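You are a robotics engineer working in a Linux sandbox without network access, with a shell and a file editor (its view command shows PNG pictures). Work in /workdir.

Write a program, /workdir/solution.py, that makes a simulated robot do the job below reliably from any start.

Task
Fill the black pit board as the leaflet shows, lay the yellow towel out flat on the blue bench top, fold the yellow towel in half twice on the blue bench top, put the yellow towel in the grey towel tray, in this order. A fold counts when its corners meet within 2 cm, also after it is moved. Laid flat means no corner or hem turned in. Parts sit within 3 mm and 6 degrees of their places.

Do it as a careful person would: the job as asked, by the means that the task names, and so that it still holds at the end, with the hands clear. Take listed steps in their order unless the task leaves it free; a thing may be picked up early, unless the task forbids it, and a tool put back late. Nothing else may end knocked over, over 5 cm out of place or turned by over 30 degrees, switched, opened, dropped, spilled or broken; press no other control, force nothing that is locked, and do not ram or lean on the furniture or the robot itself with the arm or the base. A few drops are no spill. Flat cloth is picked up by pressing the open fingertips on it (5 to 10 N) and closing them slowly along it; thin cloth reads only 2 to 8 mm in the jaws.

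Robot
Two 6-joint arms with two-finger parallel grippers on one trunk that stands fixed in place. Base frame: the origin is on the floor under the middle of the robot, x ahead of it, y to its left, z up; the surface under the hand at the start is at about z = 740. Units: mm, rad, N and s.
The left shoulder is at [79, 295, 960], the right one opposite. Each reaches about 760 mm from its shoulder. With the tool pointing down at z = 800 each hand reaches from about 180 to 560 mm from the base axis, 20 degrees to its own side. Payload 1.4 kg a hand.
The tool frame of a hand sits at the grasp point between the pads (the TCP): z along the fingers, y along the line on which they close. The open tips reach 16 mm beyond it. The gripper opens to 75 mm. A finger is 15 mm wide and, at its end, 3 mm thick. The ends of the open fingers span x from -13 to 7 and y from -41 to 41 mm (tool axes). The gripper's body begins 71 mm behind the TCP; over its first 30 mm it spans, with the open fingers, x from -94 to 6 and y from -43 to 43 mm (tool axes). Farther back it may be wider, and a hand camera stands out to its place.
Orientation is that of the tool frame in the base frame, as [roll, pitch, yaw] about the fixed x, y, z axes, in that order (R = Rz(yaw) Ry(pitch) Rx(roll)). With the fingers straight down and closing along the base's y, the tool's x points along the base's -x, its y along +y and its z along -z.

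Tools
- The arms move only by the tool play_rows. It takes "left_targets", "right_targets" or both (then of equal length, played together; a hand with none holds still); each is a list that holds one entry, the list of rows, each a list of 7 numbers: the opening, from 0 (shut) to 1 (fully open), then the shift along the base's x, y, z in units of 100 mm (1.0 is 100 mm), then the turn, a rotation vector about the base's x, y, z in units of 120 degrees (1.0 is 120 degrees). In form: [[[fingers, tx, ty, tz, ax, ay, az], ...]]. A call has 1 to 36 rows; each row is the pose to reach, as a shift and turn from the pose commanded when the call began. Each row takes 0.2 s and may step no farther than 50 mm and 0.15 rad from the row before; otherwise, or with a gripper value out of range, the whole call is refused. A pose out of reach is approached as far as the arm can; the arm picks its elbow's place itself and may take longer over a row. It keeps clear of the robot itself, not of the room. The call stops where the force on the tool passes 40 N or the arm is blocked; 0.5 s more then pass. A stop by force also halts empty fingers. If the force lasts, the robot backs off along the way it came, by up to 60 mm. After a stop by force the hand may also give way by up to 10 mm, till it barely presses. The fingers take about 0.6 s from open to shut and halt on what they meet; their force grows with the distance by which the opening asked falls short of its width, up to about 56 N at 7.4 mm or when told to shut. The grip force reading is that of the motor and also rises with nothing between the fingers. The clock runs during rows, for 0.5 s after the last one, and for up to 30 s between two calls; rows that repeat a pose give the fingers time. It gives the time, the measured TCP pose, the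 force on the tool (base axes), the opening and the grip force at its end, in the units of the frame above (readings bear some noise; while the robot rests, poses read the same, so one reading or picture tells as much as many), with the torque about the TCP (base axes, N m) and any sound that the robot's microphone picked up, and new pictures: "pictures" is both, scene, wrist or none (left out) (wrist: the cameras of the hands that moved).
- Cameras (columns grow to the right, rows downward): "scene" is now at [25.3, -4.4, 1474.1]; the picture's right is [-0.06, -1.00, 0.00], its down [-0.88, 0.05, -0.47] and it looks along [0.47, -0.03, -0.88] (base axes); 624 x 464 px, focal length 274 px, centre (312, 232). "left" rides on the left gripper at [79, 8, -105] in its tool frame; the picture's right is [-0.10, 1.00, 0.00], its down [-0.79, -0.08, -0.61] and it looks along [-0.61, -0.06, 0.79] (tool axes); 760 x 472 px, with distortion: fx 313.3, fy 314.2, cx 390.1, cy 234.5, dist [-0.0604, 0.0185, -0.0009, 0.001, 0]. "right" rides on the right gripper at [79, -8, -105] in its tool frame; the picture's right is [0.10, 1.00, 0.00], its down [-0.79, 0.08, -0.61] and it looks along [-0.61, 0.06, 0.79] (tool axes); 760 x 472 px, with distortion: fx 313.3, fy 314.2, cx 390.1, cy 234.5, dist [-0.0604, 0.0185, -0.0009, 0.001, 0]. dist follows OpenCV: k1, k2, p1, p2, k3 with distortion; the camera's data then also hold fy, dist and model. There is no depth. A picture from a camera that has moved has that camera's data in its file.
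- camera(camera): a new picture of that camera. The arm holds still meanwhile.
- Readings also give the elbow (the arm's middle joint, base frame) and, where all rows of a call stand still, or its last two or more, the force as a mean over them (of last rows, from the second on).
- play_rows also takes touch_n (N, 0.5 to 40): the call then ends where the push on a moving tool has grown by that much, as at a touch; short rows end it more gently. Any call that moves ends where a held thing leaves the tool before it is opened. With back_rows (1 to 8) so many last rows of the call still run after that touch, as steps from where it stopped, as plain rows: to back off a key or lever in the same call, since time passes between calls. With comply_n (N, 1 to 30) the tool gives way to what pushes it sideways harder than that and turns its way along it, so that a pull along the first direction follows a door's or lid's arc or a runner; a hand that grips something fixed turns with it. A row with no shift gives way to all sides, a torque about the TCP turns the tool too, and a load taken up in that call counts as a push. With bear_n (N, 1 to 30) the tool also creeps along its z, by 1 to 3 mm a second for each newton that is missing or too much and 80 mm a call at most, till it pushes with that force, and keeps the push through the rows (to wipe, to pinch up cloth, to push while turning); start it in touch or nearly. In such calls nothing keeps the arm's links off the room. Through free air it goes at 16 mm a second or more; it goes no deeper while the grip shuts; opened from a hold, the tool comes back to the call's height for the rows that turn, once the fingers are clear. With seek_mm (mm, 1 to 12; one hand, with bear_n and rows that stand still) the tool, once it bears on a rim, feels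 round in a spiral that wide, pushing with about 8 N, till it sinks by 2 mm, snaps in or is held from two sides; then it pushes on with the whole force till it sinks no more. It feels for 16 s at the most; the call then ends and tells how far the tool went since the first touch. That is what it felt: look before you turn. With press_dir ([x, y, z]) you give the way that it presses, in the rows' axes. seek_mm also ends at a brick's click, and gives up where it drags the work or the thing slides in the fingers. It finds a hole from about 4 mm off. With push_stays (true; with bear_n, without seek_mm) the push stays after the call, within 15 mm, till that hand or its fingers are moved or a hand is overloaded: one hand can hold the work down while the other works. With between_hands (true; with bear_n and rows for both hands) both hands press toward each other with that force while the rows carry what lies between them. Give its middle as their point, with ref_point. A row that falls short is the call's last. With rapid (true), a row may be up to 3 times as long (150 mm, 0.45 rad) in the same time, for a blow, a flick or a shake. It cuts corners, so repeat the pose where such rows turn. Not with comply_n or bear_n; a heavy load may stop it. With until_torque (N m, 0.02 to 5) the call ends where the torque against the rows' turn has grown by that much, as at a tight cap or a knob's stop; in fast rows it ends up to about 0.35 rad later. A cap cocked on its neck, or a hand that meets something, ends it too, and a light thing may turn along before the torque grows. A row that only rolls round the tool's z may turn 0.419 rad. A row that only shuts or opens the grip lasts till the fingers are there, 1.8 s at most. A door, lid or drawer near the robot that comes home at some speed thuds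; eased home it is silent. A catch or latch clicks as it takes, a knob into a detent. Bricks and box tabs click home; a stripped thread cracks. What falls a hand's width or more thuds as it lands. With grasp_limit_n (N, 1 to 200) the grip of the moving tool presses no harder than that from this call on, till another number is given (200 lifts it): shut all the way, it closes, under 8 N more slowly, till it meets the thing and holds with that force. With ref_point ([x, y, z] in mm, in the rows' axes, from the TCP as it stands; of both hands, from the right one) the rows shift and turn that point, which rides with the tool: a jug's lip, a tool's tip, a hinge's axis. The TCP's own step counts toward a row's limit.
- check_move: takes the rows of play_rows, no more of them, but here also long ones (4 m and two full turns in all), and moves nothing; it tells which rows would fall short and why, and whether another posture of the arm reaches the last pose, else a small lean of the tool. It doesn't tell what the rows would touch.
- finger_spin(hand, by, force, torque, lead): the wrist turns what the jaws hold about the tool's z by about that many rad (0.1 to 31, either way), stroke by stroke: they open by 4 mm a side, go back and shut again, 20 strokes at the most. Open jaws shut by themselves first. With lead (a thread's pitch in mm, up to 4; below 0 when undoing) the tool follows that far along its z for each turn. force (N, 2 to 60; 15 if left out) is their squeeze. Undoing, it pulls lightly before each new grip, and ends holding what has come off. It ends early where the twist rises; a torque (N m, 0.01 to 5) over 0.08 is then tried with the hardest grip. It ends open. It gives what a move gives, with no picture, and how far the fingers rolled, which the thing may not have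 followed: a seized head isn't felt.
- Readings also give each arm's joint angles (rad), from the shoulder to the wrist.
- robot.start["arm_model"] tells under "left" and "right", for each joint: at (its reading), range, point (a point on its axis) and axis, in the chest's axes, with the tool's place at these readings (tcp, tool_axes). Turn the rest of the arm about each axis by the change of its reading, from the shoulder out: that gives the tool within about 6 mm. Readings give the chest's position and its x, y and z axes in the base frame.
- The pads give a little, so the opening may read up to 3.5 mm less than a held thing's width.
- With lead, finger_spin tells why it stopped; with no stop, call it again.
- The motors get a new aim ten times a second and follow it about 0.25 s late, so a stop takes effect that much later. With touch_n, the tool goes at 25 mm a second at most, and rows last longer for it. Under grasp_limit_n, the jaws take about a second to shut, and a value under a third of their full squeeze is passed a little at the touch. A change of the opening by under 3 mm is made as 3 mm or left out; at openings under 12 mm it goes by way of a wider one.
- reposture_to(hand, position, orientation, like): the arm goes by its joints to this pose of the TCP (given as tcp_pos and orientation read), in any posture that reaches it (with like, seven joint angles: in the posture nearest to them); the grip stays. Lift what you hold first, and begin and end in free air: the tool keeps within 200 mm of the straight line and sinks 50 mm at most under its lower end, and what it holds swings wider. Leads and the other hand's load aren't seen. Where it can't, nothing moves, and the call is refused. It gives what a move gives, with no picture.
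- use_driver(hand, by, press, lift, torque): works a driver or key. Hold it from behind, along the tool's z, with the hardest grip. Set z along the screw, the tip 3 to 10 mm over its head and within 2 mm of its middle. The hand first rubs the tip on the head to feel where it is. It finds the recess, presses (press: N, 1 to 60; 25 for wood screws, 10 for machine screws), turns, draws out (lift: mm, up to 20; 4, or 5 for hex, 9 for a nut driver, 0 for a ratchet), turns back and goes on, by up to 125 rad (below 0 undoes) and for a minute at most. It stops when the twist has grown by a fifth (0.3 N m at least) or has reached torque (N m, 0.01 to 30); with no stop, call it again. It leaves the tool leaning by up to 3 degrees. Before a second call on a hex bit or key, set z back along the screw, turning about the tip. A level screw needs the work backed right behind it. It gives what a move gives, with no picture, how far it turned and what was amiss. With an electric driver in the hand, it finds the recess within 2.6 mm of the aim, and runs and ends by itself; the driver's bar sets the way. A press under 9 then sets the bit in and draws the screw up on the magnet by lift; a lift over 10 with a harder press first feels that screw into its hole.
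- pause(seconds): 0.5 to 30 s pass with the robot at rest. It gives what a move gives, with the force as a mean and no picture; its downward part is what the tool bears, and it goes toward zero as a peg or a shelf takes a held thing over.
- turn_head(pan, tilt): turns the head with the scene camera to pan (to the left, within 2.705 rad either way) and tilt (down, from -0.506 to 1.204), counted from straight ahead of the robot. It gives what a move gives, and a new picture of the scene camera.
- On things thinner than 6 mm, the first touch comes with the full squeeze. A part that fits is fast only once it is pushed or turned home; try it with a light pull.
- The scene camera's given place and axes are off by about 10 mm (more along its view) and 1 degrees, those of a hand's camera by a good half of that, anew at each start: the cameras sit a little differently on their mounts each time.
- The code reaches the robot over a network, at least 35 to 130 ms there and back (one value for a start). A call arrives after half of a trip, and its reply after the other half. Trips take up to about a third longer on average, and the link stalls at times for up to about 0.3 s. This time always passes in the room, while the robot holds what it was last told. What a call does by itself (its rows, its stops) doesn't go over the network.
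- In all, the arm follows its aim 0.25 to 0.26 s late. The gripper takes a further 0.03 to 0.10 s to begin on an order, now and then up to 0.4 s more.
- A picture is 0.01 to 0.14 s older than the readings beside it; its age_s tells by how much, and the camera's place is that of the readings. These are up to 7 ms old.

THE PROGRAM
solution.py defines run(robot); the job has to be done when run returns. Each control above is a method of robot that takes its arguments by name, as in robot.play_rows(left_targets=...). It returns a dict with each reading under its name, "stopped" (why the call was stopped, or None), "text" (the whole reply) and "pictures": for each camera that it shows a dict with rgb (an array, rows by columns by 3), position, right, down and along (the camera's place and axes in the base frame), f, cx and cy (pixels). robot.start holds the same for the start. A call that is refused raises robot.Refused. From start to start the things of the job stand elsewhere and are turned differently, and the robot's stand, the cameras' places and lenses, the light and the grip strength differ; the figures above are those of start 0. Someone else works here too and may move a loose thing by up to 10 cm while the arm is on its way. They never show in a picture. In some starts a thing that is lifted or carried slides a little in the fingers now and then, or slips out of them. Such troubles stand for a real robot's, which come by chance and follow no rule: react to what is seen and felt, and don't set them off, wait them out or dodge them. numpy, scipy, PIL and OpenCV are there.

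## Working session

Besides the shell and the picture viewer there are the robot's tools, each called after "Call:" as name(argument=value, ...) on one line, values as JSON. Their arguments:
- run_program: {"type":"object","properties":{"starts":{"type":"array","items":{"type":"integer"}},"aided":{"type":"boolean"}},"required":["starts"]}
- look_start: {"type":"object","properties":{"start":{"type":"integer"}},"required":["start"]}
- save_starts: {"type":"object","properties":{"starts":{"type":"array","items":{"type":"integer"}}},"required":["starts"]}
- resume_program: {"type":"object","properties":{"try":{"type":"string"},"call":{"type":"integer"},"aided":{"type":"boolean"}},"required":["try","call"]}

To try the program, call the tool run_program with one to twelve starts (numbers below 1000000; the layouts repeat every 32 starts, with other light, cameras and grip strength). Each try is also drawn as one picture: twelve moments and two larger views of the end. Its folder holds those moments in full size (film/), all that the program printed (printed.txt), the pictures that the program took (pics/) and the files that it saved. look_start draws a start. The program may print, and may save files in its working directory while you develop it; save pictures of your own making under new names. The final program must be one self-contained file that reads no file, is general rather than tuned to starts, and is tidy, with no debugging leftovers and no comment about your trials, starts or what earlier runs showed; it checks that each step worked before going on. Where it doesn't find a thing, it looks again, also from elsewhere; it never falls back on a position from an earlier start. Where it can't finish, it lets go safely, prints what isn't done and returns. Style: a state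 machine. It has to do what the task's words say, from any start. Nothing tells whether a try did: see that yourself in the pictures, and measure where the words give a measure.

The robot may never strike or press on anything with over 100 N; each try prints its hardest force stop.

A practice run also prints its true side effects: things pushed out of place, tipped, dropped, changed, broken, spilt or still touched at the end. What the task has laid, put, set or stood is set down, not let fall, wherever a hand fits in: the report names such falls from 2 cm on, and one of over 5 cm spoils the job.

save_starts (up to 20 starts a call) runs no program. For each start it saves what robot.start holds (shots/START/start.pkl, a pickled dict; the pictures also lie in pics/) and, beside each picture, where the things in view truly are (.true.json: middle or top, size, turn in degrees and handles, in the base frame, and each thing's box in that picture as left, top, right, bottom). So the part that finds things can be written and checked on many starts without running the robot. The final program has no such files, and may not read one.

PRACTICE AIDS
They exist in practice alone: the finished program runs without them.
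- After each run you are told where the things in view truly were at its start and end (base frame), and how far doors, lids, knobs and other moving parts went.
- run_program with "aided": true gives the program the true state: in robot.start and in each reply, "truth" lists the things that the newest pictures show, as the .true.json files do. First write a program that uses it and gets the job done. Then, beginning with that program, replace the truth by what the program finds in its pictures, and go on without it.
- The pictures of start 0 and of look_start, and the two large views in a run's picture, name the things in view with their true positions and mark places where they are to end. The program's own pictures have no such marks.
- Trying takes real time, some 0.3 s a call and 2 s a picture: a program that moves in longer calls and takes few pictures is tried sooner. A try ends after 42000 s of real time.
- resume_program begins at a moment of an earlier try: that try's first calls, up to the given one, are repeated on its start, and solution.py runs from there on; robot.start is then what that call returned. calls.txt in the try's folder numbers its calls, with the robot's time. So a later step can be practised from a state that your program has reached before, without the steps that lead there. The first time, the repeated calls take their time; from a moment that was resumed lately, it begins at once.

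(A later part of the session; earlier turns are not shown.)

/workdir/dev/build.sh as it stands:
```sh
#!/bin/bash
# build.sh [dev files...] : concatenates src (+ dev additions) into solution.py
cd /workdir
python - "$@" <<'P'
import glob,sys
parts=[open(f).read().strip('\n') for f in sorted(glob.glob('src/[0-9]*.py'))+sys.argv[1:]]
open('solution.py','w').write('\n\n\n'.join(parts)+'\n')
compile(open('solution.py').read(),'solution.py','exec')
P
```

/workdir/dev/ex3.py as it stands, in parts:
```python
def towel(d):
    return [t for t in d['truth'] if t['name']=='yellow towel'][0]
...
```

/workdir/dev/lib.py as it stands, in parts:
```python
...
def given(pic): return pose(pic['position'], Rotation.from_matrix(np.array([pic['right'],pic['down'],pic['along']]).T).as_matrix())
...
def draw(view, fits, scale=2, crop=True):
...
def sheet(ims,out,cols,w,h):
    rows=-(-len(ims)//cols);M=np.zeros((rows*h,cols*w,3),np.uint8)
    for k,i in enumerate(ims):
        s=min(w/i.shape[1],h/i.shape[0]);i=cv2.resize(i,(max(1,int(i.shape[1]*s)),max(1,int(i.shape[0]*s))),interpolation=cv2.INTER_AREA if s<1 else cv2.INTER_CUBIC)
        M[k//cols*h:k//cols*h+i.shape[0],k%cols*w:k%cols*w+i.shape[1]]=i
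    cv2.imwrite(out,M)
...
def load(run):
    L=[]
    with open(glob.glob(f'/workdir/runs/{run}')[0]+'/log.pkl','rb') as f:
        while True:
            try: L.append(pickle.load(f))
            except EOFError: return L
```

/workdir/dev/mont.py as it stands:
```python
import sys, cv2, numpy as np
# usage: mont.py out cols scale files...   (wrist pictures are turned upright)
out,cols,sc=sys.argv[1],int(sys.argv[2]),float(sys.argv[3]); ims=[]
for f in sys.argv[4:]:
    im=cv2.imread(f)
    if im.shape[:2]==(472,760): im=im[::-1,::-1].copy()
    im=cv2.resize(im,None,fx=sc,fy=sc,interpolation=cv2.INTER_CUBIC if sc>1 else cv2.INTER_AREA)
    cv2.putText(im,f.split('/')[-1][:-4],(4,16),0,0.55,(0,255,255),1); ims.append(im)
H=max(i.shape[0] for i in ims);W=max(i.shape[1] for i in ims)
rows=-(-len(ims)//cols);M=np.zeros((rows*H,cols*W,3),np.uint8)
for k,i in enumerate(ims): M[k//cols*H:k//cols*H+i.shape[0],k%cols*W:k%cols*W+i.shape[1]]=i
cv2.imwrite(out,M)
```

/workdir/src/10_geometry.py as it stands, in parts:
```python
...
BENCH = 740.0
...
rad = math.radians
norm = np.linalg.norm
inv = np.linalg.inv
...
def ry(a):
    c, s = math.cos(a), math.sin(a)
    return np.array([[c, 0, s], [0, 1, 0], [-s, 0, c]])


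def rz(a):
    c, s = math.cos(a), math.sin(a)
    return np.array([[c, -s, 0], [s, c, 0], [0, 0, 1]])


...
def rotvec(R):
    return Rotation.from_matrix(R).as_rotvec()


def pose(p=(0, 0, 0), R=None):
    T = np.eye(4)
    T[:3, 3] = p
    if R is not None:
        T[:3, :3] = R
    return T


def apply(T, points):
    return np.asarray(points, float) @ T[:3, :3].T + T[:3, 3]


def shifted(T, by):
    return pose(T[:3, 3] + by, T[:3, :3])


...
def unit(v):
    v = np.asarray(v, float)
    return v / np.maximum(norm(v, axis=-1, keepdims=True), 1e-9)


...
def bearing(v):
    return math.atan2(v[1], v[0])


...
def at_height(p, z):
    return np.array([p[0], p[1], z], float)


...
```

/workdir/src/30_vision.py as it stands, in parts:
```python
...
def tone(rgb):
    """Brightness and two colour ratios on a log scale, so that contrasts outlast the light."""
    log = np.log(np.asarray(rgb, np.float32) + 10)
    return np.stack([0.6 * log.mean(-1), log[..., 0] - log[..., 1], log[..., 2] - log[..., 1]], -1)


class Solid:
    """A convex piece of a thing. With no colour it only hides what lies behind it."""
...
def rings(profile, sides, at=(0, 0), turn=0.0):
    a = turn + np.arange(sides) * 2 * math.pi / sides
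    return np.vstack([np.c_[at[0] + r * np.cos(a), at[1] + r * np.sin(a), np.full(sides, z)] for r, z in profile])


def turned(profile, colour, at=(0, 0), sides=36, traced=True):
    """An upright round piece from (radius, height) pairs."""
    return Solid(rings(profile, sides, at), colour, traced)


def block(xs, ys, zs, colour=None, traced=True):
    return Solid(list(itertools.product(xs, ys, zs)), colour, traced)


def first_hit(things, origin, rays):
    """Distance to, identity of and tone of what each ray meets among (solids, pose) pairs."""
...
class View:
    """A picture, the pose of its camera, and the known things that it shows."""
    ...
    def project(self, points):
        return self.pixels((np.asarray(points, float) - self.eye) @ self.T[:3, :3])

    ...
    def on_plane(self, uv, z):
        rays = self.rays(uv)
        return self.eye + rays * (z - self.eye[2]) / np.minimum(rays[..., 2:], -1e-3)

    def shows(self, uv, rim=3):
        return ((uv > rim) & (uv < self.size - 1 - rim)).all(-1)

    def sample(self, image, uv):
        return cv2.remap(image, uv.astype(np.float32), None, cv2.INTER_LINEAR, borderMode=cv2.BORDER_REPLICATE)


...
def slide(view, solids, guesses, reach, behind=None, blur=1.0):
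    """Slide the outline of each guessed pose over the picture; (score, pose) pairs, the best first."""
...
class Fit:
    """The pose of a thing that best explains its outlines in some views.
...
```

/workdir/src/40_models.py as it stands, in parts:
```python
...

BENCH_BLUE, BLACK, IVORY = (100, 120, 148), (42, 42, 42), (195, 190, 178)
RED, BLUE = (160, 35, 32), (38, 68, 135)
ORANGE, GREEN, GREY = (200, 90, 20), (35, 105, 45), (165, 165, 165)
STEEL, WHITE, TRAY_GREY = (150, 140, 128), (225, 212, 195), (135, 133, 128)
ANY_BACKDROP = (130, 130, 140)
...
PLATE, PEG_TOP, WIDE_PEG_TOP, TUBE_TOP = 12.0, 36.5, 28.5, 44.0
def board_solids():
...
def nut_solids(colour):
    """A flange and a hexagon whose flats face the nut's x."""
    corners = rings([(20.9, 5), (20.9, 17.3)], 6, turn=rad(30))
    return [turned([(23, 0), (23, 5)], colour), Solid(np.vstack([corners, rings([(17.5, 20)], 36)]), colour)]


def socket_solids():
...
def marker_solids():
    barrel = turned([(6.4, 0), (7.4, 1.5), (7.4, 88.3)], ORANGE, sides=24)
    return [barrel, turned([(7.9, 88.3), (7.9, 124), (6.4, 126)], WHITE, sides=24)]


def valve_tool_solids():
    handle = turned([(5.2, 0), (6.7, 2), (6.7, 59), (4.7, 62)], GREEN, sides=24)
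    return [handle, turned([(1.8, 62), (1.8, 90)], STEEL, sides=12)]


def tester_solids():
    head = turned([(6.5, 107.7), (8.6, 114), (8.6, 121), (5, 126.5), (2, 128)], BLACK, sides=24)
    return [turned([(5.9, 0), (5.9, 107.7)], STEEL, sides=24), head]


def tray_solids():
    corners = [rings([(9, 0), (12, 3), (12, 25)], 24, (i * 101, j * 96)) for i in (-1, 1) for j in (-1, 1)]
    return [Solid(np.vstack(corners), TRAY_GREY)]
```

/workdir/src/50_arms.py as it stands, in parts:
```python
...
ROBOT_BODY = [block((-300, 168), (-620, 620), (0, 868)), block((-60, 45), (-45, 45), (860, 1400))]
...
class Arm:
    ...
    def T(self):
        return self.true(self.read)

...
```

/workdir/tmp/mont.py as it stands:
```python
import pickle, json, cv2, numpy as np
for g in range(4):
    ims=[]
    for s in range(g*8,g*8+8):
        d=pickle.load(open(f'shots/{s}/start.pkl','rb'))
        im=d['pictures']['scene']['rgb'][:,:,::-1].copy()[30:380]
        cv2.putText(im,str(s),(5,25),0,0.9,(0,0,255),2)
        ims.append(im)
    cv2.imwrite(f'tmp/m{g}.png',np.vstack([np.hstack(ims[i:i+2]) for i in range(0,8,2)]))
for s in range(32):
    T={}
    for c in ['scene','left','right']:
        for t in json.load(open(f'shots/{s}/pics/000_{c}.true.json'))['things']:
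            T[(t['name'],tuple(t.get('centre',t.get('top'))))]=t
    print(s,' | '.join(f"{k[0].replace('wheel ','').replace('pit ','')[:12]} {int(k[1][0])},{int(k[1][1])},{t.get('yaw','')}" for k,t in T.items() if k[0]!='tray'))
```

```bash
cd /workdir
cat runs/007_start0/log.txt runs/007_start17/log.txt; python dev/mont.py tmp/a.png 3 0.9 runs/007_start{0,10,17,20,26,30}/pics/002_scene.png; ls runs/007_start0/pics
```

```text
  11   3.5 #1 left [-1.4 -0.  -0.6  0.  -0.3  0.1]
  11   3.5 #1 right [-0.7 -0.9  0.1 -0.  -0.4 -0.1]
  11   3.6 #1 left [-2.1 -0.6 -1.  -0.  -0.6 -0.2]
  11   3.6 #1 right [-1.2 -1.9  0.7  0.5 -0.  -0.2]
000_left.json
000_left.png
000_right.json
000_right.png
000_scene.json
000_scene.png
002_scene.json
002_scene.png
003_left.json
003_left.png
004_right.json
004_right.png
```

View /workdir/tmp/a.png

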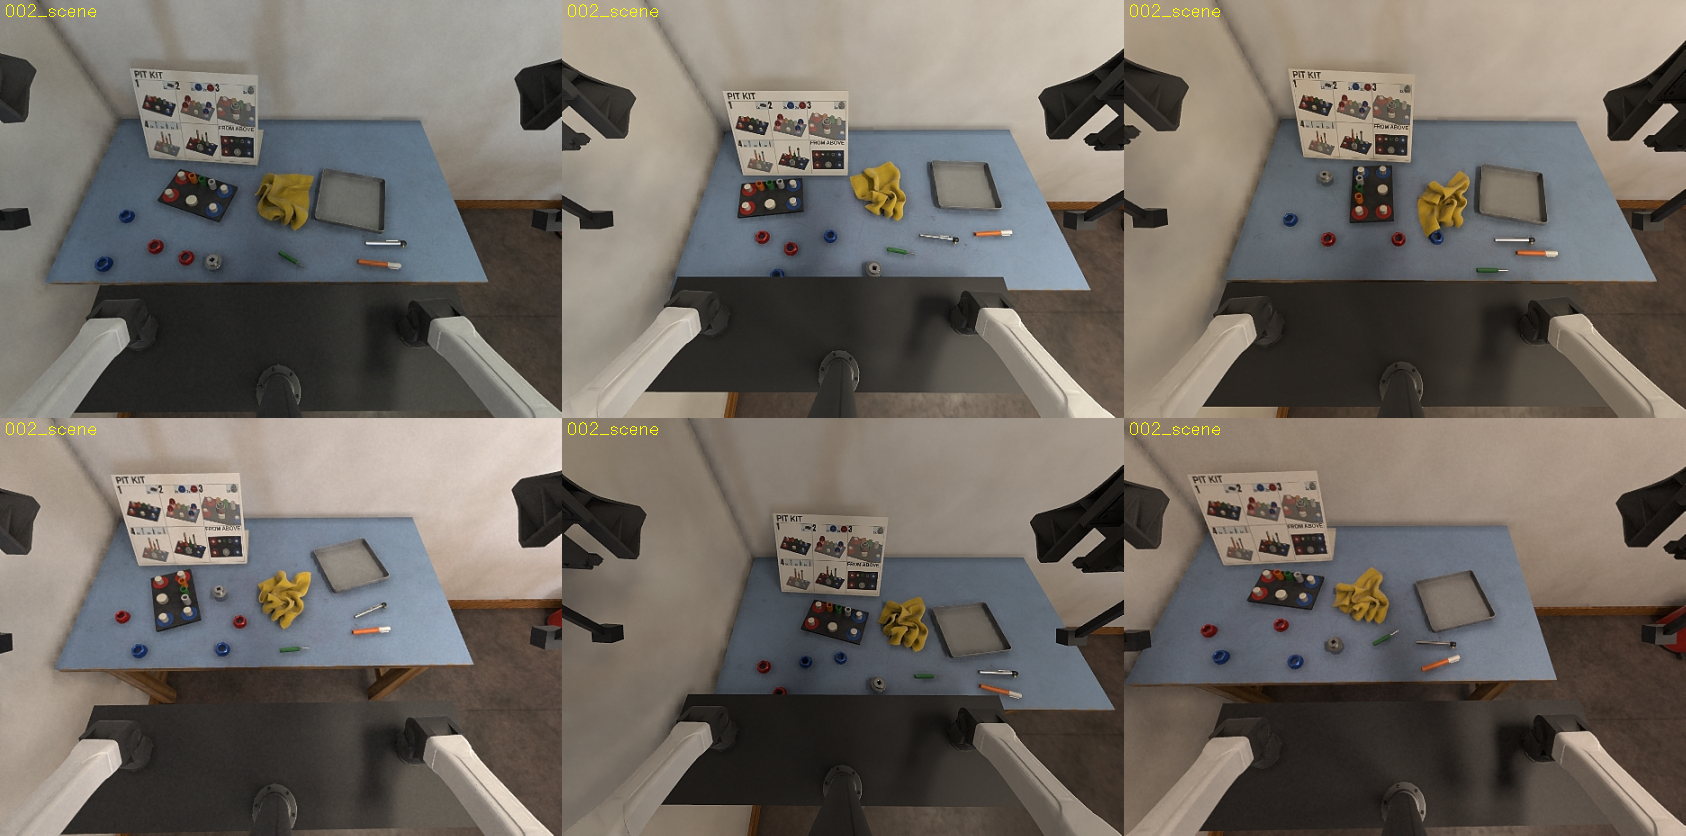

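```bash
cd /workdir; python - <<'E'
s=open('/workdir/src/40_models.py').read()
s=s.replace("ORANGE, GREEN, GREY = (200, 90, 20), (35, 105, 45), (165, 165, 165)","ORANGE, GREEN, GREY, YELLOW = (200, 90, 20), (35, 105, 45), (165, 165, 165), (190, 155, 45)")
s+='''

def leaflet_solids():
    """The sheet leans back from its foot, which runs along y."""
    return [Solid([[x + d, y, z] for x, z in ((0, 0), (LEAFLET_LEAN, 265)) for y in (-210, 210) for d in (0, 5)], WHITE)]


LEAFLET_LEAN = 72


class Thing:
    """A rigid thing, and its pose once it has been seen.

    At rest it has the pose `lying` on the bench, turned by any angle; it looks the same after a turn by `period`.
    """

    def __init__(self, name, solids, period=360, lying=pose()):
        self.name, self.solids, self.period, self.lying = name, solids, rad(period), lying
        self.T = None
        points = apply(lying, np.vstack([solid.points for solid in solids]))
        self.radius, self.height = norm(points[:, :2], axis=1).max(), points[:, 2].max()

    def at(self, p, turn):
        return pose(at_height(p, BENCH), rz(turn)) @ self.lying

    def spot(self, T=None):
        """Where it stands and how it is turned."""
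        foot = (self.T if T is None else T) @ inv(self.lying)
        along = foot[:3, 0]
        return at_height(foot[:3, 3], BENCH), bearing(along)


class Ring(Thing):
    """A nut or the socket: it goes over a peg and is held from above."""

    def __init__(self, name, solids, period, width, grip_height, pegs):
        super().__init__(name, solids, period)
        self.width, self.grip_height = width, grip_height
        self.seats = [np.array([x, y, PLATE]) for x, y in pegs]
        self.balls = np.c_[rings([(self.radius - 10, z) for z in {10, self.height - 10}], 8), np.full(8 * len({10, self.height - 10}), 10)]
        self.seat = None


class Pen(Thing):
    """A tool that stands in a tube; its z runs from its lower to its upper end."""

    def __init__(self, name, solids, width, grips, tube):
        self.length = max(solid.high[2] for solid in solids)
        super().__init__(name, solids, 360, pose([-self.length / 2, 0, width / 2], ry(rad(90))))
        self.width, self.grips = width, grips
        self.seats = [np.array([tube, 42, PLATE])]
        self.balls = np.array([[0, 0, z, width / 2] for z in np.linspace(width / 2, self.length - 6, 12)])
        self.seat = None


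def kit():
    """The loose parts in the order of the leaflet."""
    nuts = [
        Ring(f"{name} wheel nut", nut_solids(colour), 60, 36, 15.5, [(x, -40), (x, 40)])
        for name, colour, x in (("red", RED, -84), ("blue", BLUE, 84))
        for _ in range(2)
    ]
    return nuts + [
        Ring("socket", socket_solids(), 90, 32, 37.5, [(0, -38)]),
        Pen("valve tool", valve_tool_solids(), 13, (14, 52), 0),
        Pen("paint marker", marker_solids(), 15, (35, 80), -38),
        Pen("pressure tester", tester_solids(), 12, (32, 70), 38),
    ]
'''
open('/workdir/src/40_models.py','w').write(s)
E
cat > src/45_finding.py <<'E'
# ---------------------------------------------------------------- finding things on the bench

TONE_WEIGHTS = np.array([0.7, 1.0, 1.0], np.float32)


def unhidden(view, things):
    """The mask of the pixels in which none of the things stands before the bench."""
    v, u = np.mgrid[1 : view.size[1] : 3, 1 : view.size[0] : 3]
    rays = view.rays(np.dstack([u, v])).reshape(-1, 3)
    free = (np.isinf(first_hit(things, view.eye, rays)[0]) & (rays[:, 2] < -0.2)).reshape(u.shape)
    free = cv2.erode(free.astype(np.float32), np.ones((2, 2)), anchor=(0, 0))
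    return cv2.resize(free, tuple(view.size), interpolation=cv2.INTER_LINEAR)


def bench_tone(view, free):
    """The tone of the bench top in this picture."""
    grid = np.mgrid[300:820:8, -460:420:8, 0:1].reshape(3, -1).T + [0, 0, BENCH]
    uv = view.project(grid)
    uv = uv[view.shows(uv) & ((grid - view.eye) @ view.T[:3, 2] > 30)].round().astype(int)
    tones = view.tones[uv[:, 1], uv[:, 0]][free[uv[:, 1], uv[:, 0]] > 0.5]
    blueness = tones[:, 2] - tones[:, 1]
    tones = tones[(blueness > 0.12) & (blueness < 0.7) & (tones[:, 0] > 2.2)]
    return np.median(tones, axis=0) if len(tones) > 30 else tone(BENCH_BLUE)


class Plan:
    """What a picture shows of a level rectangle, seen from straight above: x runs down the rows, y along them."""

    def __init__(self, view, low, high, z, cell):
        self.low, self.z, self.cell = np.array(low[:2], float), z, cell
        x, y = np.mgrid[low[0] : high[0] : cell, low[1] : high[1] : cell]
        self.points = np.dstack([x, y, np.full(x.shape, z)])
        self.uv = view.project(self.points)
        self.seen = view.shows(self.uv, 1) & ((self.points - view.eye) @ view.T[:3, 2] > 30)
        self.view = view

    def of(self, image):
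        return self.view.sample(image, self.uv)

    def point(self, row, column):
        return np.r_[self.low + self.cell * np.array([row, column]), self.z]


def stencil(thing, turn, cell):
    """How a thing differs from the bench when seen from above, and the cells that count."""
    n = int(thing.radius / cell) + 4
    x, y = np.mgrid[-n : n + 1, -n : n + 1] * cell
    eye = np.array([0, 0, BENCH + 5000])
    rays = unit(np.dstack([x, y, np.full(x.shape, BENCH)]).reshape(-1, 3) - eye)
    tones = first_hit([(thing.solids, thing.at([0, 0], turn))], eye, rays)[2].reshape(x.shape + (3,))
    window = cv2.dilate((~np.isnan(tones[..., 0])).astype(np.float32), np.ones((5, 5)))
    difference = np.nan_to_num(tones - tone(BENCH_BLUE)).astype(np.float32) * TONE_WEIGHTS
    return cv2.GaussianBlur(difference, (0, 0), 0.8), window


def likely_spots(view, thing, free, low, high, count=4):
    """Resting poses at which the colours match a thing's; (score, pose) pairs, the best first."""
    cell = 6.0 if thing.radius > 100 else 3.0
    rim = thing.radius + 5 * cell
    plan = Plan(view, np.array(low[:2]) - rim, np.array(high[:2]) + rim, BENCH + thing.height / 2, cell)
    valid = (plan.of(free) > 0.5) * plan.seen.astype(np.float32)
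    found = (plan.of(view.tones) - bench_tone(view, free)).astype(np.float32) * TONE_WEIGHTS * valid[..., None]
    power = (found**2).sum(2)
    turns = [0.0] if thing.radius < 30 else np.arange(0, thing.period - 0.01, rad(10))
    scores = []
    for turn in turns:
        wanted, window = stencil(thing, turn, cell)
        own = (wanted**2).sum(2)
        common = cv2.matchTemplate(found, wanted, cv2.TM_CCORR)
        total = cv2.matchTemplate(np.dstack([power, valid]), np.dstack([window, own]), cv2.TM_CCORR)
        scores.append(2 * common / (total + 0.15 * own.sum()))
    best, which = np.max(scores, axis=0), np.argmax(scores, axis=0)
    half, spots = len(window) // 2, []
    for _ in range(count):
        row, column = np.unravel_index(best.argmax(), best.shape)
        if best[row, column] > 0.25:
            spots.append((best[row, column], thing.at(plan.point(row + half, column + half), turns[which[row, column]])))
        cv2.circle(best, (int(column), int(row)), int(min(thing.radius * 1.5, 50) / cell), 0, -1)
    return spots


def resting_fit(view, thing, T, give=1.0):
    """Fit a thing that rests on the bench near T; give scales how far the picture's pose may be off."""
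    spread = np.array([15, 15, 2 * give, 0.7 * give, 0.7 * give, 15])
    if isinstance(thing, Pen):
        spread = np.array([2 * give, 15, 15, 15, 1.5, 0.5])
    place, turn = thing.spot(T)
    turns = np.arange(0, thing.period - 0.01, rad(15)) if isinstance(thing, Ring) else np.radians([-4, 0, 4])
    reach = min(30, 14 * view.focal[0] / norm(place - view.eye))
    guesses = slide(view, thing.solids, [thing.at(place, turn + t) for t in turns], reach, BENCH_BLUE)
    fits = []
    for _, guess in guesses[:2] or [(0, T)]:
        middle = apply(guess @ inv(thing.lying), [0, 0, thing.height / 2])
        middle = view.on_plane(view.project(middle), BENCH + thing.height / 2)
        start = thing.at(middle, thing.spot(guess)[1])
        fits.append(Fit([view], thing.solids, start, spread, reaches=(6, 4, 3, 2), behind=BENCH_BLUE))
    return max(fits, key=lambda fit: fit.share)
E
cat > tmp/sv.py <<'E'
exec(open('dev/lib.py').read())
def head(d):
    p=d['pictures']['scene'];return View(p,given(p),[(ROBOT_BODY,np.eye(4))])
ims=[]
for s in (0,1,6,7,9,10,13,17,20,26,29,30):
    L=load(f'007_start{s}');d=L[1][2];v=head(d);TR=d['truth'];t0=time.time()
    free=unhidden(v,v.things);bt=bench_tone(v,free)
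    plan=Plan(v,(100,-1000),(1100,1000),BENCH,5.)
    blue=(norm((plan.of(v.tones)-bt)[...,1:],axis=2)<.15)&plan.seen
    ys=np.flatnonzero(blue.sum(0)>25);xs=np.flatnonzero(blue.sum(1)>40)
    c=[plan.point(xs[-1],0)[0]-340,(plan.point(0,ys[-1])[1]+plan.point(0,ys[0])[1])/2,BENCH]
    top=[block((-340,340),(-640,640),(-.5,0),BENCH_BLUE)]
    f=Fit([v],top,pose(c),[30,30,20,1.5,1.5,1.5],reaches=(12,8,5,3,2),behind=(120,112,105))
    G=pose(v.eye*[1,1,0])@pose(R=f.T[:3,:3].T)@pose(-v.eye*[1,1,0]);G=shifted(G,[0,0,BENCH-(G@f.T)[2,3]]);B=G@f.T;v.T=G@v.T
    print(s,'bt',bt,'bench',round(f.share,2),f.count,B[:3,3],[t['top'][:2] for t in TR if t['name']=='blue bench top'],'dz %.1f'%(v.eye[2]-given(d['pictures']['scene'])[2,3]))
    fits=[f];out=''
    lo,hi=B[:2,3]-[340,640],B[:2,3]+[340,640]
    uv=v.project(apply(B,[[-340,-640,0],[340,-640,0],[340,640,0],[-340,640,0]]));m=np.zeros_like(free);cv2.fillConvexPoly(m,uv.round().astype(np.int32),1);free*=m
    for th in [Thing('pit board',board_solids()),Thing('towel tray',tray_solids(),180)]+kit():
        sp=likely_spots(v,th,free*unhidden(v,v.things[1:]),lo,hi,2)
        if not sp: out+=f' {th.name} NONE';continue
        f=resting_fit(v,th,sp[0][1]);th.T=f.T;v.things.append((th.solids,f.T));fits.append(f)
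        p=th.spot()[0];e=min(([p[0]-t['centre'][0],p[1]-t['centre'][1]] for t in TR if t['name'].endswith(th.name)),key=norm,default=[0,0])
        out+=f' {th.name[:3]} {sp[0][0]:.2f}/{sp[1][0] if len(sp)>1 else 0:.2f} {f.share:.2f} {e[0]:.0f},{e[1]:.0f};'
    print('   ',out,'%.1fs'%(time.time()-t0))
    if s in(10,17,20,30): ims.append(draw(v,fits[1:],3))
sheet(ims,'tmp/a.png',2,800,400)
E
python tmp/sv.py
```

```text
0 bt [ 2.8  -0.13  0.12] bench 0.49 148 [538.27  41.47 740.  ] [] dz -15.8
     pit 0.79/0.59 0.88 -11,9; tow 0.76/0.75 0.73 0,0; red 0.82/0.80 0.00 -14,3; red 0.80/0.54 0.00 -14,6; blu 0.83/0.82 0.86 -12,5; blu 0.82/0.41 0.82 -11,5; soc 0.69/0.65 0.00 482,269; val 0.78/0.60 0.00 -12,11; pai 0.74/0.72 0.46 312,223; pre 0.69/0.68 0.38 556,890; 3.3s
1 bt [ 2.84 -0.08  0.05] bench 0.85 254 [617.67  58.11 740.  ] [[648.0, 80.0]] dz -20.7
     pit 0.77/0.57 0.92 -22,-28; tow 0.78/0.78 0.27 0,0; red 0.84/0.84 0.86 -22,-29; red 0.84/0.54 0.93 -21,-29; blu 0.82/0.80 0.87 -20,-28; blu 0.80/0.46 0.88 -21,-30; soc 0.70/0.70 0.00 359,217; val 0.73/0.57 0.85 -22,-25; pai 0.73/0.72 0.35 198,256; pre 0.71/0.71 0.00 517,363; 3.2s
6 bt [ 2.88 -0.1   0.09] bench 0.36 103 [627.56  11.6  740.  ] [] dz -40.1
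     pit 0.76/0.58 0.88 -1,-8; tow 0.79/0.76 0.00 0,0; red 0.80/0.78 0.80 -4,1; red 0.78/0.52 0.75 -8,4; blu 0.85/0.84 0.79 -3,-2; blu 0.84/0.49 0.67 -5,-5; soc 0.70/0.67 0.00 531,349; val 0.74/0.56 0.00 -16,8; pai 0.73/0.72 0.00 362,170; pre 0.71/0.69 0.00 522,876; 3.1s
7 bt [ 2.75 -0.18  0.16] bench 0.85 241 [551.     9.24 740.  ] [[548.0, 30.0]] dz -7.9
     pit 0.80/0.58 0.92 11,-27; tow 0.79/0.77 0.18 0,0; red 0.85/0.79 0.93 12,-30; red 0.79/0.55 0.94 12,-27; blu 0.85/0.81 0.73 12,-28; blu 0.81/0.37 1.00 11,-25; soc 0.69/0.68 0.19 531,-51; val 0.78/0.59 0.68 7,1; pai 0.74/0.73 0.43 324,171; pre 0.74/0.72 0.00 519,-336; 3.1s
9 bt [ 2.85 -0.11  0.1 ] bench 0.86 258 [571.47  18.81 740.  ] [[598.0, 30.0]] dz -27.6
     pit 0.78/0.57 0.93 -18,-20; tow 0.77/0.76 0.39 0,0; red 0.81/0.80 0.80 -16,-20; red 0.80/0.53 0.85 -18,-17; blu 0.84/0.82 0.94 -16,-20; blu 0.82/0.29 0.87 -18,-16; soc 0.65/0.64 0.00 222,-71; val 0.77/0.59 0.83 -18,-18; pai 0.73/0.72 0.38 322,106; pre 0.73/0.71 0.35 84,-81; 3.1s
10 bt [ 2.92 -0.09  0.09] bench 0.83 148 [ 511.99 -114.73  740.  ] [[498.0, -120.0]] dz -21.6
     pit 0.78/0.59 0.87 9,2; tow 0.75/0.75 0.36 0,0; red 0.81/0.77 0.86 9,1; red 0.77/0.53 0.86 11,2; blu 0.81/0.63 0.85 10,4; blu 0.63/0.32 0.78 10,-0; soc 0.69/0.67 0.54 625,242; val 0.78/0.58 0.70 15,33; pai 0.72/0.72 0.43 219,482; pre 0.74/0.71 0.42 132,-172; 3.2s
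13 bt [ 2.8  -0.08  0.06] bench 0.8 239 [ 611.49 -147.03  740.  ] [[598.0, -120.0]] dz 15.0
     pit 0.77/0.56 0.91 21,-28; tow 0.75/0.75 0.40 0,0; red 0.83/0.81 0.80 21,-32; red 0.81/0.54 0.88 23,-29; blu 0.86/0.84 0.77 18,-31; blu 0.84/0.37 0.75 24,-32; soc 0.65/0.64 0.00 543,51; val 0.74/0.55 0.95 23,-25; pai 0.73/0.72 0.42 241,283; pre 0.72/0.72 0.75 355,566; 3.2s
17 bt [ 2.86 -0.07  0.06] bench 0.5 151 [ 546.22 -101.6   740.  ] [[548.0, -120.0]] dz -10.7
     pit 0.80/0.64 0.91 -4,15; tow 0.77/0.77 0.39 0,0; red 0.81/0.80 0.87 -4,14; red 0.80/0.56 0.93 -3,17; blu 0.83/0.67 0.87 -5,12; blu 0.67/0.41 0.80 -3,18; soc 0.71/0.69 0.00 231,-196; val 0.71/0.54 0.00 -4,19; pai 0.74/0.74 0.42 172,376; pre 0.72/0.70 0.20 588,512; 3.2s
20 bt [ 2.94 -0.07  0.1 ] bench 0.5 150 [659.42  44.46 740.  ] [[648.0, 30.0]] dz -17.8
     pit 0.77/0.56 0.94 9,13; tow 0.76/0.75 0.45 0,0; red 0.85/0.81 0.80 7,9; red 0.81/0.53 0.85 9,14; blu 0.85/0.82 0.88 9,10; blu 0.82/0.33 0.80 9,14; soc 0.69/0.66 0.00 225,309; val 0.75/0.56 0.81 8,17; pai 0.73/0.72 0.43 227,211; pre 0.70/0.68 0.00 486,810; 3.2s
26 bt [ 2.7  -0.07  0.08] bench 0.78 146 [ 484.93 -218.69  740.  ] [[498.0, -220.0]] dz -10.5
     pit 0.79/0.60 0.86 -15,-1; tow 0.76/0.75 0.69 0,0; red 0.80/0.56 0.00 -16,-8; red 0.56/0.55 0.00 -12,-5; blu 0.82/0.76 0.00 -18,0; blu 0.76/0.34 0.00 -17,-5; soc 0.69/0.68 0.00 597,7; val 0.73/0.55 0.00 -12,2; pai 0.72/0.72 0.28 266,242; pre 0.68/0.66 0.45 551,801; 3.1sTraceback (most recent call last):
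  File "/workdir/tmp/sv.py", line 11, in <module>
    c=[plan.point(xs[-1],0)[0]-340,(plan.point(0,ys[-1])[1]+plan.point(0,ys[0])[1])/2,BENCH]
                  ~~^^^^
IndexError: index -1 is out of bounds for axis 0 with size 0
```

```bash
cd /workdir; python - <<'E'
import cv2,numpy as np
def c(f,x0,y0,x1,y1,s):
    im=cv2.imread(f'runs/{f}.png')
    return cv2.resize(im[y0:y1,x0:x1],None,fx=s,fy=s,interpolation=cv2.INTER_CUBIC)
A=[c('007_start0/pics/002_scene',120,60,440,270,2.4),c('007_start30/pics/002_scene',60,45,420,255,2.4)]
cv2.imwrite('tmp/a.png',np.hstack(A))
E
```

```text
(no output)
```

View /workdir/tmp/a.png

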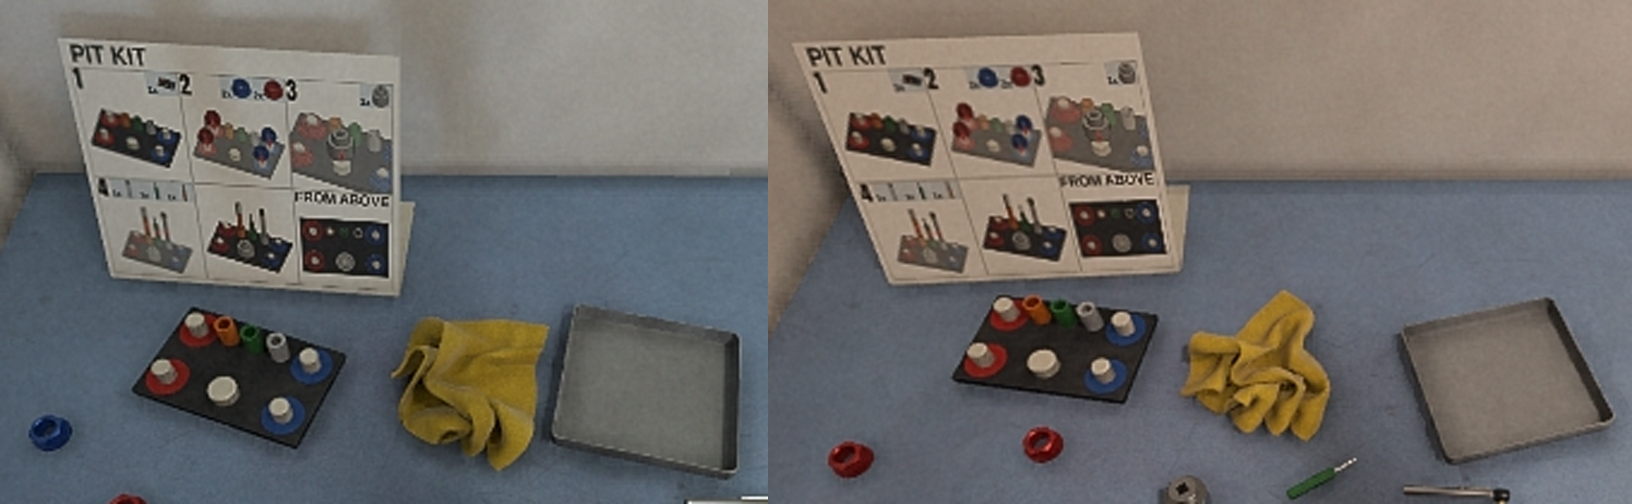

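```bash
cd /workdir; python - <<'E'
s=open('/workdir/src/40_models.py').read()
a=s.index('def leaflet_solids');b=s.index('class Thing')
s=s[:a]+'''def leaflet_solids(lean=96):
    """A sheet that leans back over its foot; its x points away from the reader."""
    sheet = [[x + d, y, z] for x, z in ((-96.5, 0), (lean - 96.5, 265)) for y in (-210, 210) for d in (0, 3)]
    return [Solid(sheet, PAPER), block((-93, 96.5), (-210, 210), (0, 2), PAPER)]


'''+s[b:]
s=s.replace("STEEL, WHITE, TRAY_GREY = (150, 140, 128), (225, 212, 195), (135, 133, 128)","STEEL, WHITE, PAPER, TRAY_GREY = (160, 155, 150), (225, 218, 210), (180, 176, 170), (100, 100, 100)")
s=s.replace("BENCH_BLUE, BLACK, IVORY = (100, 120, 148)","BENCH_BLUE, BLACK, IVORY = (100, 120, 146)")
open('/workdir/src/40_models.py','w').write(s)
s=open('/workdir/src/45_finding.py').read()
s=s.replace('''    tones = tones[(blueness > 0.12) & (blueness < 0.7) & (tones[:, 0] > 2.2)]
    return np.median(tones, axis=0) if len(tones) > 30 else tone(BENCH_BLUE)''','''    if len(tones) < 50:
        return tone(BENCH_BLUE)
    return np.median(tones[abs(blueness - np.percentile(blueness, 85)) < 0.06], axis=0)''')
open('/workdir/src/45_finding.py','w').write(s)
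E
cat > tmp/sv.py <<'E'
exec(open('dev/lib.py').read())
def head(d):
    p=d['pictures']['scene'];return View(p,given(p),[(ROBOT_BODY,np.eye(4))])
ims=[]
for s in (0,1,6,7,9,10,13,17,20,26,29,30):
    L=load(f'007_start{s}');d=L[1][2];v=head(d);TR=d['truth'];t0=time.time();T0=v.T
    free=unhidden(v,v.things);bt=bench_tone(v,free)
    plan=Plan(v,(100,-1000),(1100,1000),BENCH,5.)
    blue=(norm((plan.of(v.tones)-bt)[...,1:],axis=2)<.1)&plan.seen
    ys=np.flatnonzero(blue.sum(0)>25);xs=np.flatnonzero(blue.sum(1)>40)
    c=[plan.point(xs[-1],0)[0]-340,(plan.point(0,ys[-1])[1]+plan.point(0,ys[0])[1])/2,BENCH]
    B=pose(c)
    lo,hi=B[:2,3]-[340,640],B[:2,3]+[340,640]
    uv=v.project(apply(B,[[-340,-640,0],[340,-640,0],[340,640,0],[-340,640,0]]));m=np.zeros_like(free);cv2.fillConvexPoly(m,uv.round().astype(np.int32),1);free*=m
    th=Thing('pit board',board_solids());sp=likely_spots(v,th,free,lo,hi,2);f=resting_fit(v,th,sp[0][1],5);v.things.append((th.solids,f.T));bf=f
    t=[t for t in TR if t['name']=='black pit board'][0];out=f'{s} board raw {f.T[:3,3]-t["centre"]+[0,0,23]}'
    r=slide(v,leaflet_solids(),[pose(at_height(f.T[:3,3]+[250,dy,0],BENCH),rz(rad(a))) for dy in(-150,0,150) for a in(-8,0,8)],50,BENCH_BLUE)
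    lf=Thing('leaflet',[])if 0 else None
    res=[]
    for lean in (60,75,90,105,120):
        lf=Thing('leaflet',leaflet_solids(lean));f=resting_fit(v,lf,lf.at(v.on_plane(v.project(r[0][1][:3,3]),BENCH),bearing(r[0][1][:3,0])),5);res.append((f.count,lean,f))
    out+=f' leaflet {[x[0] for x in res]}';f=max(res,key=lambda x:x[0])[2];out+=f' {f.T[:3,3]}';lf=f
    v.things.append((leaflet_solids(max(res,key=lambda x:x[0])[1]),f.T))
    top=[block((-340,340),(-640,640),(-.5,0),BENCH_BLUE)]
    f=Fit([v],top,pose(c),[30,30,20,1.5,1.5,1.5],reaches=(12,8,5,3,2),behind=(120,120,120))
    print(out,'bench',round(f.share,2),f.T[:3,3],np.degrees(rotvec(f.T[:3,:3])),[t['top'][:2] for t in TR if t['name']=='blue bench top'])
    if s in(0,6,17,20): ims.append(draw(v,[f,lf,bf],2))
sheet(ims,'tmp/a.png',2,800,400)
E
python tmp/sv.py
```

```text
0 board raw [1.44 6.7  3.25] leaflet [80, 68, 81, 90, 92] [752.54 289.7  734.21] bench 0.54 [545.77  35.74 750.88] [0.52 0.58 0.12] []
1 board raw [-16.77  -8.79   4.15] leaflet [76, 68, 74, 87, 86] [834.48 323.05 732.84] bench 0.95 [615.69  72.2  760.82] [-1.02 -0.18  0.04] [[648.0, 80.0]]
6 board raw [31.06 -6.01  9.72] leaflet [66, 66, 76, 79, 80] [829.81 388.54 743.19] bench 0.91 [608.6   18.92 767.45] [ 0.02 -1.69 -0.45] []
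7 board raw [ 7.15 -9.22  0.08] leaflet [77, 70, 92, 93, 120] [716.94 366.2  746.13] bench 0.92 [544.95  21.91 752.03] [-0.73 -0.68  0.3 ] [[548.0, 30.0]]
9 board raw [-12.16  -0.46  10.61] leaflet [69, 68, 76, 77, 80] [801.44 229.56 745.57] bench 0.95 [570.88  32.54 767.36] [-0.97 -0.06  0.08] [[598.0, 30.0]]
10 board raw [ 6.18  8.34 13.85] leaflet [75, 75, 67, 84, 92] [691.61 193.65 748.65] bench 0.97 [ 501.41 -112.6   768.26] [-0.17 -0.78 -0.01] [[498.0, -120.0]]
13 board raw [ 15.78 -23.67 -16.16] leaflet [66, 67, 64, 88, 109] [821.56  54.83 724.71] bench 0.88 [ 601.31 -143.08  733.55] [-0.81 -0.68 -0.64] [[598.0, -120.0]]
17 board raw [3.34 7.86 2.12] leaflet [74, 64, 80, 84, 87] [761.2  182.31 735.95] bench 0.54 [ 548.94 -109.99  747.6 ] [ 0.62  0.21 -0.03] [[548.0, -120.0]]
20 board raw [ 3.77 22.76 11.95] leaflet [79, 74, 93, 90, 94] [822.52 347.16 748.18] bench 0.54 [650.99  50.14 764.34] [ 0.21 -0.57  0.78] [[648.0, 30.0]]
26 board raw [ 3.18 -1.21 -5.99] leaflet [68, 61, 64, 75, 96] [704.18  45.4  733.07] bench 0.9 [ 495.98 -219.65  743.22] [-0.04  0.92 -0.17] [[498.0, -220.0]]
29 board raw [-12.95   3.93   1.12] leaflet [76, 74, 81, 91, 95] [750.51  99.62 732.03] bench 0.98 [ 531.09 -115.91  748.95] [ 0.07  0.44 -0.41] []
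30 board raw [ 3.15 16.35  9.09] leaflet [76, 68, 76, 90, 91] [828.48 509.69 743.39] bench 0.98 [586.9  194.64 763.38] [-0.21 -0.71  0.69] []
```

View /workdir/tmp/a.png

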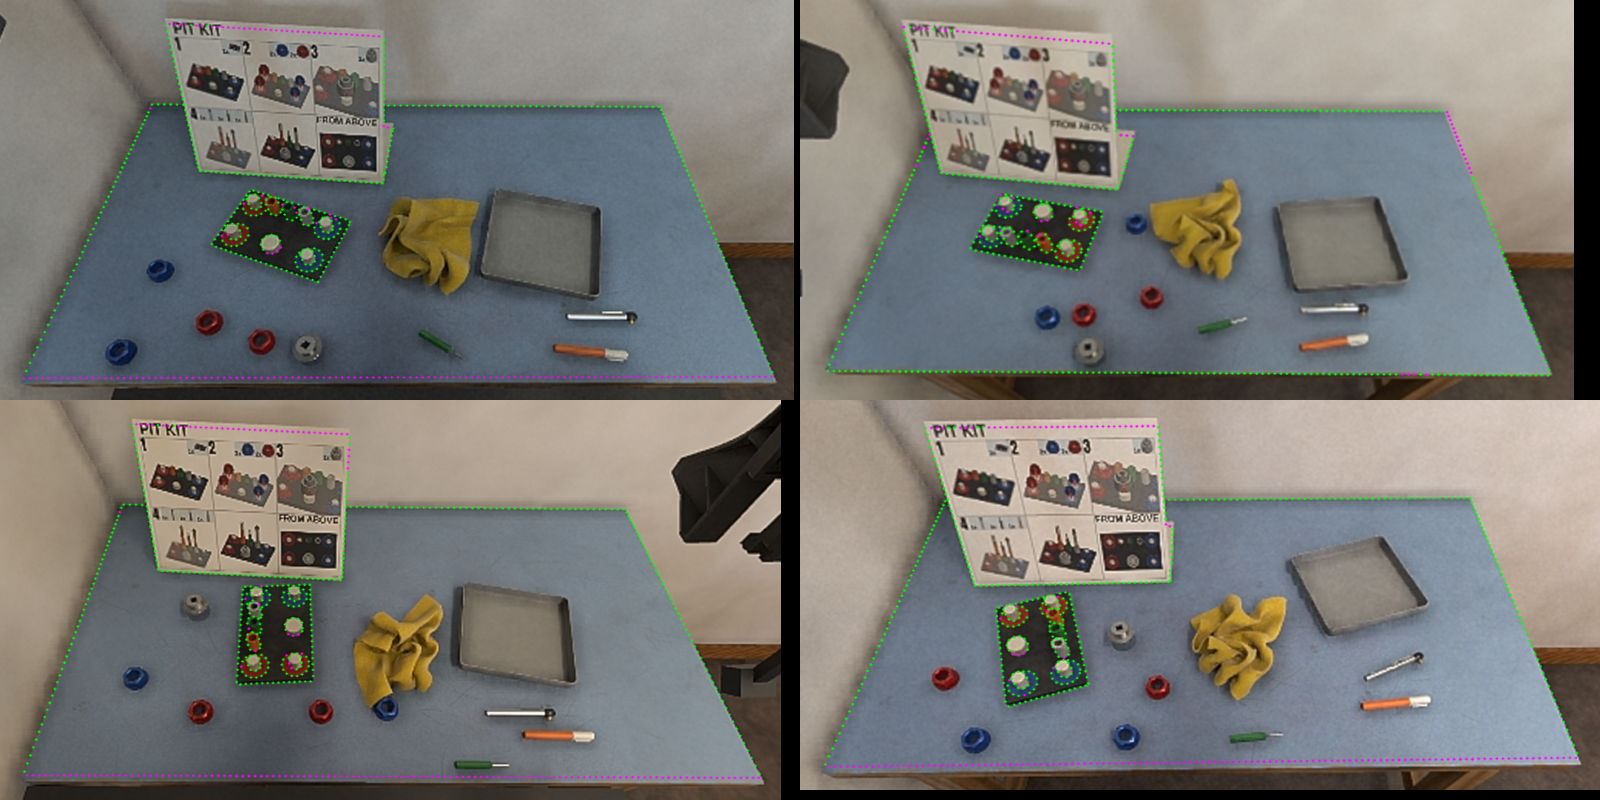

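```bash
cd /workdir; sed -i 's/(60,75,90,105,120)/(120,130,140,150,165)/; s/top=\[block((-340,340),(-640,640)/top=[block((-350,350),(-650,650)/' tmp/sv.py; python tmp/sv.py
```

```text
0 board raw [1.44 6.7  3.25] leaflet [92, 129, 133, 128, 95] [750.46 288.45 741.79] bench 0.99 [549.35  36.22 739.54] [0.53 0.58 0.11] []
1 board raw [-16.77  -8.79   4.15] leaflet [86, 113, 125, 119, 93] [829.69 321.02 745.48] bench 1.0 [629.25  69.61 747.72] [-0.54  0.27  0.23] [[648.0, 80.0]]
6 board raw [31.06 -6.01  9.72] leaflet [80, 76, 109, 105, 98] [820.07 382.28 757.88] bench 0.98 [621.81  18.92 754.03] [ 0.1  -0.97 -0.4 ] []
7 board raw [ 7.15 -9.22  0.08] leaflet [120, 136, 140, 135, 96] [731.45 376.81 736.75] bench 1.0 [557.16  20.29 738.56] [-0.46 -0.    0.4 ] [[548.0, 30.0]]
9 board raw [-12.16  -0.46  10.61] leaflet [80, 81, 114, 108, 87] [798.33 228.24 753.85] bench 1.0 [583.89  26.97 754.97] [-0.3   0.26  0.27] [[598.0, 30.0]]
10 board raw [ 6.18  8.34 13.85] leaflet [92, 125, 122, 120, 102] [680.25 187.81 761.02] bench 0.99 [ 503.92 -114.56  757.32] [-0.14 -0.8  -0.01] [[498.0, -120.0]]
13 board raw [ 15.78 -23.67 -16.16] leaflet [109, 127, 126, 93, 93] [827.86  57.67 722.58] bench 0.98 [ 614.09 -144.92  719.78] [-0.73  0.14 -0.6 ] [[598.0, -120.0]]
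17 board raw [3.34 7.86 2.12] leaflet [87, 117, 119, 119, 86] [760.95 182.36 741.11] bench 1.0 [ 552.05 -111.74  736.26] [ 0.63  0.18 -0.01] [[548.0, -120.0]]
20 board raw [ 3.77 22.76 11.95] leaflet [94, 93, 135, 129, 104] [817.65 344.57 757.5 ] bench 0.99 [653.23  52.01 753.51] [ 0.1  -0.73  0.74] [[648.0, 30.0]]
26 board raw [ 3.18 -1.21 -5.99] leaflet [96, 111, 111, 107, 80] [707.74  47.49 732.57] bench 0.94 [ 498.84 -222.64  731.62] [-0.09  0.92 -0.22] [[498.0, -220.0]]
29 board raw [-12.95   3.93   1.12] leaflet [95, 117, 124, 120, 92] [748.27  99.03 738.52] bench 0.99 [ 534.15 -117.73  737.65] [ 0.07  0.44 -0.43] []
30 board raw [ 3.15 16.35  9.09] leaflet [91, 94, 132, 126, 105] [823.27 505.1  754.04] bench 0.98 [600.61 192.45 749.78] [ 0.4  -0.42  0.88] []
```

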